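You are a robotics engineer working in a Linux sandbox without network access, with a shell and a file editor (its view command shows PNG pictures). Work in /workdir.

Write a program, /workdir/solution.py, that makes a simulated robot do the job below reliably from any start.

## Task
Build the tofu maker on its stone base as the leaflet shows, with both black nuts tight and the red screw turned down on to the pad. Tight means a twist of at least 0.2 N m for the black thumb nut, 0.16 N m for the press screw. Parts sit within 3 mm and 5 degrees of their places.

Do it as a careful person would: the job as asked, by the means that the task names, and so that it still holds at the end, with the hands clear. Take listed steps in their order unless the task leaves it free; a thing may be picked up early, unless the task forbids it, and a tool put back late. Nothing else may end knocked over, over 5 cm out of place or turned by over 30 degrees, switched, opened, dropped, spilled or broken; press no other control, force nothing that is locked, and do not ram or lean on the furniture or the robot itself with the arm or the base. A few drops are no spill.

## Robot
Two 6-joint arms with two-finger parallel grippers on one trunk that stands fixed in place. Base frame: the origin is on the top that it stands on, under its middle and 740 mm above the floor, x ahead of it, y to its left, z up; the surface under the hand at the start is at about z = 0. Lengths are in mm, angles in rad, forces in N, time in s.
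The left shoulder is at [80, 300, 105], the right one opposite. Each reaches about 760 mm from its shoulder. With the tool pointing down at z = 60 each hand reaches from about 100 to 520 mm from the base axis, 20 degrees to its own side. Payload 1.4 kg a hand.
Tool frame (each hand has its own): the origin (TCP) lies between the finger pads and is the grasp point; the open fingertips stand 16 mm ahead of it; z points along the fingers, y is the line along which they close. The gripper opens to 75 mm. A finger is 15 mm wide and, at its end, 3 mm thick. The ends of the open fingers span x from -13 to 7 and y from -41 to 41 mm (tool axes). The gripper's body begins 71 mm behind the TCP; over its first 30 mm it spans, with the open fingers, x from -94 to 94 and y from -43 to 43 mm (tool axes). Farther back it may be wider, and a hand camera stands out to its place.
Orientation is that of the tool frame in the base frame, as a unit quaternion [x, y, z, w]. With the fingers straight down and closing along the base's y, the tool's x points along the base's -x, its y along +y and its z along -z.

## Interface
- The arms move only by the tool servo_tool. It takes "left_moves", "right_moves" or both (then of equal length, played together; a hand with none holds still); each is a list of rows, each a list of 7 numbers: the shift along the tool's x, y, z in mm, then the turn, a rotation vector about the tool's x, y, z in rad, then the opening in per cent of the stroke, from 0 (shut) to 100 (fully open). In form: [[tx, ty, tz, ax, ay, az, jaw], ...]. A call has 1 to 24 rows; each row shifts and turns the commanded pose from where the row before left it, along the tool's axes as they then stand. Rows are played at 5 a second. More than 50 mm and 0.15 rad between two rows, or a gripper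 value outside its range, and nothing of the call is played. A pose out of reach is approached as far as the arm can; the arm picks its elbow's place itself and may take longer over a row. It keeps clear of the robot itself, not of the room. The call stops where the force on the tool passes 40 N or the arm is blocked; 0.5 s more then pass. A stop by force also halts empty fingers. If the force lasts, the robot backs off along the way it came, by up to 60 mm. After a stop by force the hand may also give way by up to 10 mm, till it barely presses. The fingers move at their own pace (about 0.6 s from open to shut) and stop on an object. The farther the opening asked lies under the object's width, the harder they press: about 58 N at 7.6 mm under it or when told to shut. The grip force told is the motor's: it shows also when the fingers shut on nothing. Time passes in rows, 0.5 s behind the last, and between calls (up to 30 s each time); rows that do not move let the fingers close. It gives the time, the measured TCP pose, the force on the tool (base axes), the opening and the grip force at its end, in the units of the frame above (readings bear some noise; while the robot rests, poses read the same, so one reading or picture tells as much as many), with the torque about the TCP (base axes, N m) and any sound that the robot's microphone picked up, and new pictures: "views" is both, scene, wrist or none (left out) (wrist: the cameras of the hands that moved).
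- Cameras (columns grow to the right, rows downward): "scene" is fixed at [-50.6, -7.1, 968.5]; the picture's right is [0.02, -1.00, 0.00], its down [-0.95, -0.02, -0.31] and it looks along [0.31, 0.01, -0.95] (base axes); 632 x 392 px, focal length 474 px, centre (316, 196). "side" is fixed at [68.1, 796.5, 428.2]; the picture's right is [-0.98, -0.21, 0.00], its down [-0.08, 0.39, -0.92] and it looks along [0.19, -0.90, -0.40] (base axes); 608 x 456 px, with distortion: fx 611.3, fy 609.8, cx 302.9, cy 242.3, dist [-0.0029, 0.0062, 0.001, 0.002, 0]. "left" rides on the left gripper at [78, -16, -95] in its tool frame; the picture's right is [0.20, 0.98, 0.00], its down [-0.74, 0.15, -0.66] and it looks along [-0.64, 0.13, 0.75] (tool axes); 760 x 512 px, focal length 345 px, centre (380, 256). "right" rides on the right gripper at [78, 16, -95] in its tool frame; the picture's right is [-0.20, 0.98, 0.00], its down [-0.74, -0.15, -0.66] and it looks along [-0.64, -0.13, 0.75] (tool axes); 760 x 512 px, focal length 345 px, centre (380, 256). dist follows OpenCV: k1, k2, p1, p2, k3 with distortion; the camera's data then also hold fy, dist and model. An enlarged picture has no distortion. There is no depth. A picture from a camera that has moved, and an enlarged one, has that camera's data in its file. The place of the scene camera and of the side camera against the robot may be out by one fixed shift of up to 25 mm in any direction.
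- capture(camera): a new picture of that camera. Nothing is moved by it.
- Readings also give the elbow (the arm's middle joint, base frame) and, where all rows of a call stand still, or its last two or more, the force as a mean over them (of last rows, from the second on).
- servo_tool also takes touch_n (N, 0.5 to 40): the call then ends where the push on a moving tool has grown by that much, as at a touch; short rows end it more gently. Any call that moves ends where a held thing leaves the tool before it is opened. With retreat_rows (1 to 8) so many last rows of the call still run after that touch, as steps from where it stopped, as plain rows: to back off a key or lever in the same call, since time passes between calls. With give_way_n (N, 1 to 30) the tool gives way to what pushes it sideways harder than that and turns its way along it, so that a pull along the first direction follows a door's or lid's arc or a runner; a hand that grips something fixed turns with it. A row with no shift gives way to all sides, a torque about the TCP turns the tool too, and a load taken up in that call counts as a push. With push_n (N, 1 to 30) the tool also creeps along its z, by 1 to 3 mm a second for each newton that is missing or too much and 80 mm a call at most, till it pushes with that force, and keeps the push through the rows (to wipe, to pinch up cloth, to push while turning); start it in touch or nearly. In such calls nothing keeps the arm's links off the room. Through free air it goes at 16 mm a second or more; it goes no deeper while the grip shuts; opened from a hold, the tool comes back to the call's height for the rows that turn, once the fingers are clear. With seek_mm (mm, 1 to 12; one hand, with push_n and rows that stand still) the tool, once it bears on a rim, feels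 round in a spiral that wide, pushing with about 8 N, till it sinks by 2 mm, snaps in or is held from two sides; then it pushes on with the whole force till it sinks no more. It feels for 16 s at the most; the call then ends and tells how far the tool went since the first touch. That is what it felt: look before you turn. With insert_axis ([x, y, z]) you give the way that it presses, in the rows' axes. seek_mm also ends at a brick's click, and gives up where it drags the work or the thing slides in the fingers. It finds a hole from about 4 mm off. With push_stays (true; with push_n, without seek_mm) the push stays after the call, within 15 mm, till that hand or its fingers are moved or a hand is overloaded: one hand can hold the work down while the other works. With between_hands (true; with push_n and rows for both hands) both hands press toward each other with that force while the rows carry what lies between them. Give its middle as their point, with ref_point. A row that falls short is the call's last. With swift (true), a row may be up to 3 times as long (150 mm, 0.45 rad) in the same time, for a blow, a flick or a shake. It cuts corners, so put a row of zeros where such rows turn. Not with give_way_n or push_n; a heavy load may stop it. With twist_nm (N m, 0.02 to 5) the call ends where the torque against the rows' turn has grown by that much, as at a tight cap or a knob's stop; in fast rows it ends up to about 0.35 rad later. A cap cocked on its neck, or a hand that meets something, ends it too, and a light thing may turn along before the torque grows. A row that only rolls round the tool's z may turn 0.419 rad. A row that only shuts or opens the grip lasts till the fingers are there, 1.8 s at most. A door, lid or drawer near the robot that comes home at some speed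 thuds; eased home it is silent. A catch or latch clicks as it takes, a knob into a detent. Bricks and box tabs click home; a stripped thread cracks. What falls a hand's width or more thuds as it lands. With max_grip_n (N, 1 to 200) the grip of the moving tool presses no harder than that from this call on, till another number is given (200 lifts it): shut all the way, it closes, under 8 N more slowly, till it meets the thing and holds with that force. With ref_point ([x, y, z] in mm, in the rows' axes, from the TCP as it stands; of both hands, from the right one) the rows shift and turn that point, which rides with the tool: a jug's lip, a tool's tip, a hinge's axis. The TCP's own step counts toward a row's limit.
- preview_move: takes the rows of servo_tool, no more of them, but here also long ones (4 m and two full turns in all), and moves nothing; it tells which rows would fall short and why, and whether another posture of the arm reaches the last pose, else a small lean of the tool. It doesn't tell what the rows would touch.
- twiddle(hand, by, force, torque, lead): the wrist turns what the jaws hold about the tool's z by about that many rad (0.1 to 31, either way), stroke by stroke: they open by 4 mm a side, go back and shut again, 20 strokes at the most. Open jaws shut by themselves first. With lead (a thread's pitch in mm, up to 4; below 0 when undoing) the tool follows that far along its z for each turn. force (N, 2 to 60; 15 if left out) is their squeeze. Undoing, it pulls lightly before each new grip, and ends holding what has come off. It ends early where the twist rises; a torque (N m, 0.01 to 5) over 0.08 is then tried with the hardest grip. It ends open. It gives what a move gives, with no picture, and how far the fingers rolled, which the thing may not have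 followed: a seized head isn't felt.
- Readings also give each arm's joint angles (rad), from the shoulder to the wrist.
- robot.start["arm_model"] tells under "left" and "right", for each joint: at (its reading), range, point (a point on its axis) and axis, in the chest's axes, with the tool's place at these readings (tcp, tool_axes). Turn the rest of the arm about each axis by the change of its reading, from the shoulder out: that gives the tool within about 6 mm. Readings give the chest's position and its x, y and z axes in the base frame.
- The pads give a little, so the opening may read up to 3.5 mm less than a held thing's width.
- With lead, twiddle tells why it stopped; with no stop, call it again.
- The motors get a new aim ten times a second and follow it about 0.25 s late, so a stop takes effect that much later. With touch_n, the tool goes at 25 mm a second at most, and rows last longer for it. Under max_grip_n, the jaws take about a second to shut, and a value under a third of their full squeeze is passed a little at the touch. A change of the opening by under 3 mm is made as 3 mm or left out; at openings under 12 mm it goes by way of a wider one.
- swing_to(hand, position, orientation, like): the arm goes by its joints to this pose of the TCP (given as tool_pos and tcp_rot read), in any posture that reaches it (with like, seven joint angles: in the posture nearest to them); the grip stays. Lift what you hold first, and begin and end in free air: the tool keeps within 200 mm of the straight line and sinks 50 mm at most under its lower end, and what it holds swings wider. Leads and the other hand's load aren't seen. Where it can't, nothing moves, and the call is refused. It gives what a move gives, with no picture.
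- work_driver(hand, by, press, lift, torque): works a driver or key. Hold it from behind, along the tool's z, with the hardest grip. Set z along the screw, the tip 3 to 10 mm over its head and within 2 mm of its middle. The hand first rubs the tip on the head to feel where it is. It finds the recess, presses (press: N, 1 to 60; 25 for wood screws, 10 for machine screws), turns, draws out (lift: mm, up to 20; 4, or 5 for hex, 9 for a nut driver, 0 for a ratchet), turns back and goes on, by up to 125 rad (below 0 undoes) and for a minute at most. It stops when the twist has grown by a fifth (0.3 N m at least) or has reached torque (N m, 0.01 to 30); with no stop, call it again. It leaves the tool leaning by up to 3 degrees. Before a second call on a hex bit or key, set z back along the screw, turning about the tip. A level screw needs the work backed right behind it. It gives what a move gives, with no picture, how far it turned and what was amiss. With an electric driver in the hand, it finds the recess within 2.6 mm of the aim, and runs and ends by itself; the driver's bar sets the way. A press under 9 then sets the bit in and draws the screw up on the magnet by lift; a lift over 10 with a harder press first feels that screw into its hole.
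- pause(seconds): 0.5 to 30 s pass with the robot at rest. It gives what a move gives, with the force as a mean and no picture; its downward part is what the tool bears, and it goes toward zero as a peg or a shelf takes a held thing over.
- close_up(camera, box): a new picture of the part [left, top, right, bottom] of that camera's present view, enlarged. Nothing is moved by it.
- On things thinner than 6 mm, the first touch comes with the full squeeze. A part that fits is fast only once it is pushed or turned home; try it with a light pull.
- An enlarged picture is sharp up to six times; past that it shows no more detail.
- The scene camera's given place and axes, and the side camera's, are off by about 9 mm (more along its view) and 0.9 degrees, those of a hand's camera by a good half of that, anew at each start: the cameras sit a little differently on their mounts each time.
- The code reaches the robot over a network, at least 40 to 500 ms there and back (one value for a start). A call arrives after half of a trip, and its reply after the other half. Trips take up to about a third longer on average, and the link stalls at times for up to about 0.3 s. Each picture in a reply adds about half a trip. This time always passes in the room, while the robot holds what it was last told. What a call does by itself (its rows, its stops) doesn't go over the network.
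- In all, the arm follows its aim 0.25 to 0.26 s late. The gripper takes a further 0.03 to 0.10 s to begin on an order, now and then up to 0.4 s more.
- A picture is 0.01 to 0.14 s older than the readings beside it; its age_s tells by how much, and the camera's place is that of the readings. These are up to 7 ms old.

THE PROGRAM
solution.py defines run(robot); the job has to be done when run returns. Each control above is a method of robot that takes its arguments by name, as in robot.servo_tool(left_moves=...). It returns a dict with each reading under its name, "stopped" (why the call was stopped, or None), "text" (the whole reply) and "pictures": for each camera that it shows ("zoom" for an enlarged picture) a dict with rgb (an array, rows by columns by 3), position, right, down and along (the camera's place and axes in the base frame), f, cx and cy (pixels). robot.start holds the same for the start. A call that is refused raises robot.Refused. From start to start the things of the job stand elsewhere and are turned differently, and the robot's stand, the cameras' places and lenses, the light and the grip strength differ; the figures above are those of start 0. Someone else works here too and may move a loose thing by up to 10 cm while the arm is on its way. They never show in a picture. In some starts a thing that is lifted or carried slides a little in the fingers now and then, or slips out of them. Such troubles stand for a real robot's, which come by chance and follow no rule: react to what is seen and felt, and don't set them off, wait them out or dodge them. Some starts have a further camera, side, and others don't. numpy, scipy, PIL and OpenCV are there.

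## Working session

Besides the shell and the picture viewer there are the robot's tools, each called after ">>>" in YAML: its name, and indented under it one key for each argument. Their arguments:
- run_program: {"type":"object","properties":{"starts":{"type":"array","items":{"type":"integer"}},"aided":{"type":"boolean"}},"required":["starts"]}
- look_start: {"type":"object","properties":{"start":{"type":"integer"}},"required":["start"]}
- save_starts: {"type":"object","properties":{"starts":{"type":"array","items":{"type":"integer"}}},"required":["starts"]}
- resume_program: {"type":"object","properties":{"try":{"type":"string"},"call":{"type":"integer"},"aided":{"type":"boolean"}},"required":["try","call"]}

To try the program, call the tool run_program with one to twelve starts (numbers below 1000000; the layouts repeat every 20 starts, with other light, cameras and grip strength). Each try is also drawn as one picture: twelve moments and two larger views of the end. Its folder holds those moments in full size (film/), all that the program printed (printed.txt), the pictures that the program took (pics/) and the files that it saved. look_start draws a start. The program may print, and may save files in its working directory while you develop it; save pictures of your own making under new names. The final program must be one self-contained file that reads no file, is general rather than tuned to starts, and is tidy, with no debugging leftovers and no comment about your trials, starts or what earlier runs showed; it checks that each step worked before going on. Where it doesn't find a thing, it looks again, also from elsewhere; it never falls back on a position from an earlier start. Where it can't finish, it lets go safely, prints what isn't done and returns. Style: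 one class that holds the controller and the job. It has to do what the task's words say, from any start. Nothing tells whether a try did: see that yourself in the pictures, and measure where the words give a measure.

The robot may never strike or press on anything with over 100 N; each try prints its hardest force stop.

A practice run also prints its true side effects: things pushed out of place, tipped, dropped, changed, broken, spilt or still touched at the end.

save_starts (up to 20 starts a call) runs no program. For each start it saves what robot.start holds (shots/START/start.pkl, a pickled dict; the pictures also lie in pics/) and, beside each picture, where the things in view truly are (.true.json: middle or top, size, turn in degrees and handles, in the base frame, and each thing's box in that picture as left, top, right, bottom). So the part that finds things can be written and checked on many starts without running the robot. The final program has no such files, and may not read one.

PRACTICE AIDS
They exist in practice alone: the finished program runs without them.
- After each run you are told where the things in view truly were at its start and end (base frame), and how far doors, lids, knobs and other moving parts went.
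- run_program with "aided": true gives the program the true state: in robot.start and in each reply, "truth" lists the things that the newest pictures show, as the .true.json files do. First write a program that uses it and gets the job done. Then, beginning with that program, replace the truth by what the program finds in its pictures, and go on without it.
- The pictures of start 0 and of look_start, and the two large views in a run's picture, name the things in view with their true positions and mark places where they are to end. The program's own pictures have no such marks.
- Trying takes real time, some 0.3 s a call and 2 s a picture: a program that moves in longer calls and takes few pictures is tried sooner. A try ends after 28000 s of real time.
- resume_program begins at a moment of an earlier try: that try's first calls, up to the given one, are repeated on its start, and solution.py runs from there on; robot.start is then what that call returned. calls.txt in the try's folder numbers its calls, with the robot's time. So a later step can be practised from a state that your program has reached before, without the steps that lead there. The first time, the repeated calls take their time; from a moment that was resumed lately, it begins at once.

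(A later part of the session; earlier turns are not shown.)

```bash
cd /workdir && wc -l src/* && cat build.sh
```

```text
   90 src/a_math.py
  128 src/b_shape.py
  147 src/c_parts.py
  231 src/d_fit.py
  201 src/e_arm.py
  142 src/f_find.py
  320 src/g_core.py
  208 src/h_handle.py
  109 src/i_turn.py
   42 src/k_job.py
 1618 total
#!/bin/bash
# build.sh final | build.sh <dev file>
cd /workdir
if [ "$1" = final ]; then cat src/*.py > solution.py; else cat $(ls src/*.py | grep -v z_run) tmp/devjob.py "$1" > solution.py; fi
python3 -m py_compile solution.py && wc -l solution.py
```

```bash
cd /workdir && cat src/a_math.py src/b_shape.py src/c_parts.py
```

```text
from types import SimpleNamespace

import cv2
import numpy as np
from scipy.linalg import block_diag
from scipy.spatial import ConvexHull
from scipy.spatial.transform import Rotation

X, Y, Z = np.eye(3)
DEG = np.pi / 180


# ---------------------------------------------------------------- rigid motions

def unit(v):
    v = np.asarray(v, float)
    return v / np.maximum(np.linalg.norm(v, axis=-1, keepdims=True), 1e-12)


def dot(a, b):
    return np.einsum("...i,...i->...", a, b)


def cross(a, b):
    a, b = np.asarray(a, float), np.asarray(b, float)
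    return a[..., [1, 2, 0]] * b[..., [2, 0, 1]] - a[..., [2, 0, 1]] * b[..., [1, 2, 0]]


def turn(vector):
    return cv2.Rodrigues(np.asarray(vector, float))[0]


def turn_vector(matrix):
    return Rotation.from_matrix(matrix).as_rotvec()


def pose(place=(0, 0, 0), axes=None):
    T = np.eye(4)
    T[:3, 3] = place
    if axes is not None:
        T[:3, :3] = axes
    return T


def flat_pose(x, y, z=0.0, yaw=0.0):
    return pose((x, y, z), turn(Z * yaw))


def inverse(T):
    return pose(-T[:3, :3].T @ T[:3, 3], T[:3, :3].T)


def apply(T, points):
    return np.asarray(points, float) @ T[:3, :3].T + T[:3, 3]


def nudged(T, step):
    """T after a shift and a turn along its own axes."""
    return T @ pose(step[:3], turn(step[3:]))


def between(A, B):
    """The shift and turn, along A's axes, that lead from A to B."""
    D = inverse(A) @ B
    return np.r_[D[:3, 3], turn_vector(D[:3, :3])]


def shifted(T, shift):
    return pose(T[:3, 3] + shift, T[:3, :3])


def yaw_of(T):
    return np.arctan2(T[1, 0], T[0, 0])


def wrap(angle, period=2 * np.pi):
    return (angle + period / 2) % period - period / 2


def spread(*sigmas):
    """A pose covariance from three sigmas in mm and three in degrees."""
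    return np.diag((np.array(sigmas, float) * [1, 1, 1, DEG, DEG, DEG]) ** 2)



def carried(cov, T):
    """A pose covariance along a frame's axes, given along the axes of a frame that rides on it at T."""
    R = T[:3, :3].T
    M = np.block([[R, R @ cross(T[:3, 3], np.eye(3))], [np.zeros((3, 3)), R]])
    return M @ cov @ M.T

# ---------------------------------------------------------------- shapes
# A shape is a list of short edge pieces, which are matched with the pictures,
# and a list of convex solids, which hide what lies behind them.

CONVEX, CONCAVE, TUBE = range(3)
PIECE_MM = 4.0


def new_shape():
    return SimpleNamespace(rows=[], solids=[], skins=[])


def add_pieces(shape, points, tangents, face_a, face_b, length, radius, kind, weight):
    n = len(points)
    vectors = [np.broadcast_to(v, (n, 3)) for v in (points, tangents, face_a, face_b)]
    shape.rows.append(np.hstack(vectors + [np.tile([length, radius, kind, weight], (n, 1))]))


def add_line(shape, start, end, face_a, face_b, radius=0.0, kind=CONVEX, weight=1.0):
    start, end = np.array(start, float), np.array(end, float)
    along = unit(end - start)
    length = np.linalg.norm(end - start) - 2 * (0.5 if kind == TUBE else radius + 0.3)
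    n = max(1, round(length / PIECE_MM))
    offsets = ((np.arange(n) + 0.5) / n - 0.5) * length
    add_pieces(shape, (start + end) / 2 + offsets[:, None] * along, along, unit(face_a), unit(face_b),
               length / n, radius, kind, weight)


def add_rim(shape, centre, size, face_a, face_b, radius=0.0, kind=CONVEX, weight=1.0):
    """A level circle; its two faces are given as (outward, upward)."""
    n = int(np.clip(round(size * 2), 8, 24))
    angles = (np.arange(n) + 0.5) * 2 * np.pi / n
    out = np.c_[np.cos(angles), np.sin(angles), np.zeros(n)]
    a, b = (unit(out * face[0] + Z * face[1]) for face in (face_a, face_b))
    add_pieces(shape, centre + out * size, cross(Z, out), a, b, 2 * np.pi * size / n, radius, kind, weight)


def add_solid(shape, corners):
    """A convex solid: its planes, and points all along its edges."""
    corners = np.array(corners, float)
    hull = ConvexHull(corners)
    planes = hull.equations.round(6)
    skin = [corners[hull.vertices]]
    for face, neighbours in enumerate(hull.neighbors):
        for k, other in enumerate(neighbours):
            if face < other and planes[face, :3] @ planes[other, :3] < 0.9999:
                a, b = corners[np.delete(hull.simplices[face], k)]
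                skin.append(np.linspace(a, b, int(np.linalg.norm(b - a) / 7) + 2)[1:-1])
    shape.solids.append(np.unique(planes, axis=0))
    shape.skins.append(np.vstack(skin))


def box_corners(low, high):
    return np.array([(x, y, z) for x in (low[0], high[0]) for y in (low[1], high[1]) for z in (low[2], high[2])], float)


def add_prism(shape, outline, axes, span, radius=0.0, weight=1.0):
    """The edges of a counter-clockwise outline, drawn out along the third axis."""
    u, v, w = axes
    corners = [u * a + v * b for a, b in outline]
    sides = [unit(corners[(i + 1) % len(corners)] - c) for i, c in enumerate(corners)]
    normals = [u * (side @ v) - v * (side @ u) for side in sides]
    for i, corner in enumerate(corners):
        following = corners[(i + 1) % len(corners)]
        for level, face in zip(span, (-w, w)):
            add_line(shape, corner + w * level, following + w * level, normals[i], face, radius, weight=weight)
        convex = sides[i] @ normals[i - 1] < 0
        add_line(shape, corner + w * span[0], corner + w * span[1], normals[i - 1], normals[i],
                 radius if convex else 0.0, CONVEX if convex else CONCAVE, weight)


def add_box(shape, centre, size, radius=0.0, weight=1.0):
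    """A box that stands on the given centre of its underside."""
    low = np.array(centre, float) - [size[0] / 2, size[1] / 2, 0]
    high = low + size
    outline = [(low[0], low[1]), (high[0], low[1]), (high[0], high[1]), (low[0], high[1])]
    add_prism(shape, outline, (X, Y, Z), (low[2], high[2]), radius, weight)
    add_solid(shape, box_corners(low, high))


def add_turned(shape, foot, profile, radius=0.0, weight=1.0):
    """An upright turned part, from its (radius, height) profile, bottom first."""
    foot = np.array(foot, float)
    faces = [(0, -1)] + [unit([b[1] - a[1], a[0] - b[0]]) for a, b in zip(profile, profile[1:])] + [(0, 1)]
    for i, (size, height) in enumerate(profile):
        add_rim(shape, foot + Z * height, size, faces[i], faces[i + 1], radius, weight=weight)
    for (size, low), (next_size, high) in zip(profile, profile[1:]):
        if size == next_size:
            for side in (X, -X):
                add_line(shape, foot + Z * low, foot + Z * high, side, side, size, TUBE, weight)
    angles = np.arange(12) * np.pi / 6
    add_solid(shape, [foot + (size * np.cos(a), size * np.sin(a), height) for size, height in profile for a in angles])


def add_hole(shape, centre, size, up=1, weight=1.0):
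    add_rim(shape, np.array(centre, float), size, (0, up), (-1, 0), weight=weight)


def ball_round(points):
    centre = (points.min(0) + points.max(0)) / 2
    return centre, np.linalg.norm(points - centre, axis=1).max()


def finished(shape):
    rows = np.vstack(shape.rows) if shape.rows else np.zeros((0, 16))
    skin = np.vstack(shape.skins)
    return SimpleNamespace(point=rows[:, 0:3], tangent=rows[:, 3:6], face_a=rows[:, 6:9], face_b=rows[:, 9:12],
                           length=rows[:, 12], radius=rows[:, 13], kind=rows[:, 14], weight=rows[:, 15],
                           solids=shape.solids, balls=[ball_round(s) for s in shape.skins],
                           skin=skin, ball=ball_round(skin))


def distance_to(shape, points, limit):
    """How near the points (in the shape's frame) come to its solids, up to the limit."""
    for planes, (centre, size) in zip(shape.solids, shape.balls):
        near = points[dot(points - centre, points - centre) < (size + max(limit, 0)) ** 2]
        if len(near):
            limit = min(limit, (near @ planes[:, :3].T + planes[:, 3]).max(1).min())
    return limit


def distance_between(a, pose_a, b, pose_b, limit):
    """The gap between two shapes, up to the limit; below 0 where they overlap."""
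    T = inverse(pose_a) @ pose_b
    if np.linalg.norm(apply(T, b.ball[0]) - a.ball[0]) > a.ball[1] + b.ball[1] + max(limit, 0):
        return limit
    return distance_to(b, apply(inverse(T), a.skin), distance_to(a, apply(T, b.skin), limit))

# ---------------------------------------------------------------- the kit and the gripper
# Each part's frame lies in the middle of its underside, x along its length.

SLAB_TOP, POST_X, SHOULDER, POST_TOP = 32.0, 108.0, 142.0, 176.0
LONG_WALL_Y, SHORT_WALL_X, WALL_HEIGHT = 37.0, 61.0, 60.0


def base_shape():
    s = new_shape()
    add_box(s, (0, 0, 0), (250, 130, SLAB_TOP), 3.0, 0.7)
    for side in (-1, 1):
        add_turned(s, (side * POST_X, 0, 0), [(7.5, SLAB_TOP), (7.5, SHOULDER)])
        add_turned(s, (side * POST_X, 0, 0), [(4, SHOULDER), (4, POST_TOP - 1), (3, POST_TOP)])
        add_turned(s, (side * 30, 0, SLAB_TOP), [(4, 0), (4, 7.5), (2.5, 9)])
        add_box(s, (0, side * 46.8, SLAB_TOP), (90, 5.5, 8), 1.3, 0.6)
        for end in (-1, 1):
            add_box(s, (end * 89, side * LONG_WALL_Y, SLAB_TOP), (5.5, 20, 8), 1.3, 0.6)
    return finished(s)


def plate_shape():
    s = new_shape()
    add_box(s, (0, 0, 0), (108, 60, 12), 0.6)
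    for side in (-1, 1):
        add_hole(s, (side * 30, 0, 12), 4.8)
        for k in range(-3, 4):
            add_hole(s, (k * 15, side * 18, 12), 1.8)
    return finished(s)


def wall_shape(length, notch_x, notches_up):
    end, inner, outer, top, floor = length / 2, notch_x - 6.5, notch_x + 6.5, WALL_HEIGHT, 29.5
    half = [(end, 0), (end, top), (outer, top), (outer, floor), (inner, floor), (inner, top)]
    ring = half + [(-x, z) for x, z in half[::-1]]
    blocks = [(-end, end, 0, floor), (-inner, inner, floor, top), (outer, end, floor, top), (-end, -outer, floor, top)]
    if not notches_up:
        ring = [(x, top - z) for x, z in ring[::-1]]
        blocks = [(a, b, top - high, top - low) for a, b, low, high in blocks]
    s = new_shape()
    add_prism(s, ring, (X, Z, Y), (-6, 6), 0.6)
    for a, b, low, high in blocks:
        add_solid(s, box_corners((a, -6, low), (b, 6, high)))
    return finished(s)


def board_shape():
    s = new_shape()
    add_box(s, (0, 0, 0), (107, 59, 12), 2.0)
    add_box(s, (0, 0, 12), (148, 22, 20), 2.0)
    add_turned(s, (0, 0, 32), [(4, 0), (4, 6.5), (2.5, 8)])
    return finished(s)


def pad_shape():
    s = new_shape()
    add_turned(s, (0, 0, 0), [(14, 0), (14, 14.5), (12.5, 16)])
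    return finished(s)


def beam_shape():
    s = new_shape()
    add_box(s, (0, 0, 0), (246, 30, 20))
    for x, size in ((-POST_X, 4.6), (0, 5.3), (POST_X, 4.6)):
        add_hole(s, (x, 0, 20), size, weight=2.0)
    return finished(s)


def nut_shape():
    s = new_shape()
    add_turned(s, (0, 0, 0), [(8, 0), (8, 5)], weight=0.5)
    add_turned(s, (0, 0, 0), [(12.75, 5), (12.75, 16)])
    add_hole(s, (0, 0, 16), 4.25)
    return finished(s)


def screw_shape():
    s = new_shape()
    add_turned(s, (0, 0, 0), [(4.7, 0), (4.7, 52)], weight=0.7)
    angles = (np.arange(48) + 0.5) * np.pi / 24
    size, rate = 19.25 + 2.6 * np.cos(6 * angles), -15.6 * np.sin(6 * angles)
    out = np.c_[np.cos(angles), np.sin(angles), np.zeros(48)]
    tangent = unit(out * rate[:, None] + cross(Z, out) * size[:, None])
    for height, face, radius in ((52, -Z, 0.5), (70, Z, 1.0)):
        add_pieces(s, out * size[:, None] + Z * height, tangent, cross(tangent, Z), face, 2.9, radius, CONVEX, 1.0)
    for lobe in range(6):
        axes = turn(Z * lobe * np.pi / 3)
        for side in (X, -X):
            add_line(s, axes @ (17.6, 0, 52), axes @ (17.6, 0, 69), side, side, 4.25, TUBE)
        lump = [(0, -8), (0, 8), (14, -8), (14, 8), (21.5, -1.5), (21.5, 1.5)]
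        add_solid(s, [axes @ (x, y, z) for x, y in lump for z in (52, 70)])
    return finished(s)


def block_shape(size):
    s = new_shape()
    add_box(s, (0, 0, 0), size)
    return finished(s)


def hull_shape(*hulls):
    s = new_shape()
    for corners in hulls:
        add_solid(s, corners)
    return finished(s)


def finger_shape(side):
    """A finger with its pad in the plane y = 0."""
    s = new_shape()
    flip = np.array([1, side, 1])
    tip_in, tip_out, tip_back = (5.7, 0, 14.9), (5.7, 2.8, 14.9), (-6.9, 0, 14.9)
    knee, root_out, root_in, heel = (5.9, 7.5, -12.1), (5.8, 19.8, -41.1), (12.4, 2.8, -41.1), (-46.5, 1.8, -31.1)
    for start, end, faces in ((tip_in, root_in, (X, -Y)), (tip_out, knee, (X, Y)), (knee, root_out, (X, Y)),
                              (tip_in, tip_out, (X, Z)), (tip_in, tip_back, (-Y, Z)), (tip_back, heel, (-Y, Z - X))):
        start, end = flip * start, flip * end
        along = unit(end - start)
        add_line(s, start, end, *(flip * face - along * (flip * face @ along) for face in faces))
    levels = [(16, -7, 7, 0, 3), (-11, -29, 8, 0, 7.5), (-34, -50, 10, 1, 18), (-50, -76, 12, 1, 26), (-71, -94, 14, 1, 33)]
    for pair in zip(levels, levels[1:]):
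        add_solid(s, [flip * (x, y, z) for z, back, front, inner, outer in pair
                      for x in (back, front) for y in (inner, outer)])
    return finished(s)


def palm_shape():
    angles = np.arange(8) * np.pi / 4
    motor = [(-44 + 34 * np.cos(a), 34 * np.sin(a), z) for a in angles for z in (-90, -200)]
    return hull_shape(box_corners((-94, -43, -92), (7, 43, -71)), box_corners((-90, -17, -112), (-70, 17, -90)), motor)


def lens_shape(side):
    """The hand camera on its stalk; side is the sign of its y."""
    axes = np.array([[-0.203 * side, 0.979, 0], [-0.738, -0.153 * side, -0.657], [-0.643, -0.133 * side, 0.754]])
    cube = box_corners((-12, -12, -25), (12, 12, 0)) @ axes + (78, 16 * side, -95)
    stalk = np.vstack([box_corners((-6, -6, -6), (6, 6, 6)) + end for end in ((-15, 0, -135), (80, 17 * side, -112))])
    return hull_shape(cube, stalk)


FINGERS = {side: finger_shape(side) for side in (1, -1)}
PALM = palm_shape()
LENSES = {"left": lens_shape(-1), "right": lens_shape(1)}
SHAPES = {"base": base_shape(), "plate": plate_shape(), "board": board_shape(), "pad": pad_shape(),
          "long wall": wall_shape(170, SHORT_WALL_X, True), "short wall": wall_shape(120, LONG_WALL_Y, False),
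          "beam": beam_shape(), "nut": nut_shape(), "screw": screw_shape(), "stand": block_shape((50, 50, 32)),
          "rack": hull_shape(box_corners((-30, -84, 0), (30, 84, 20)))}
```

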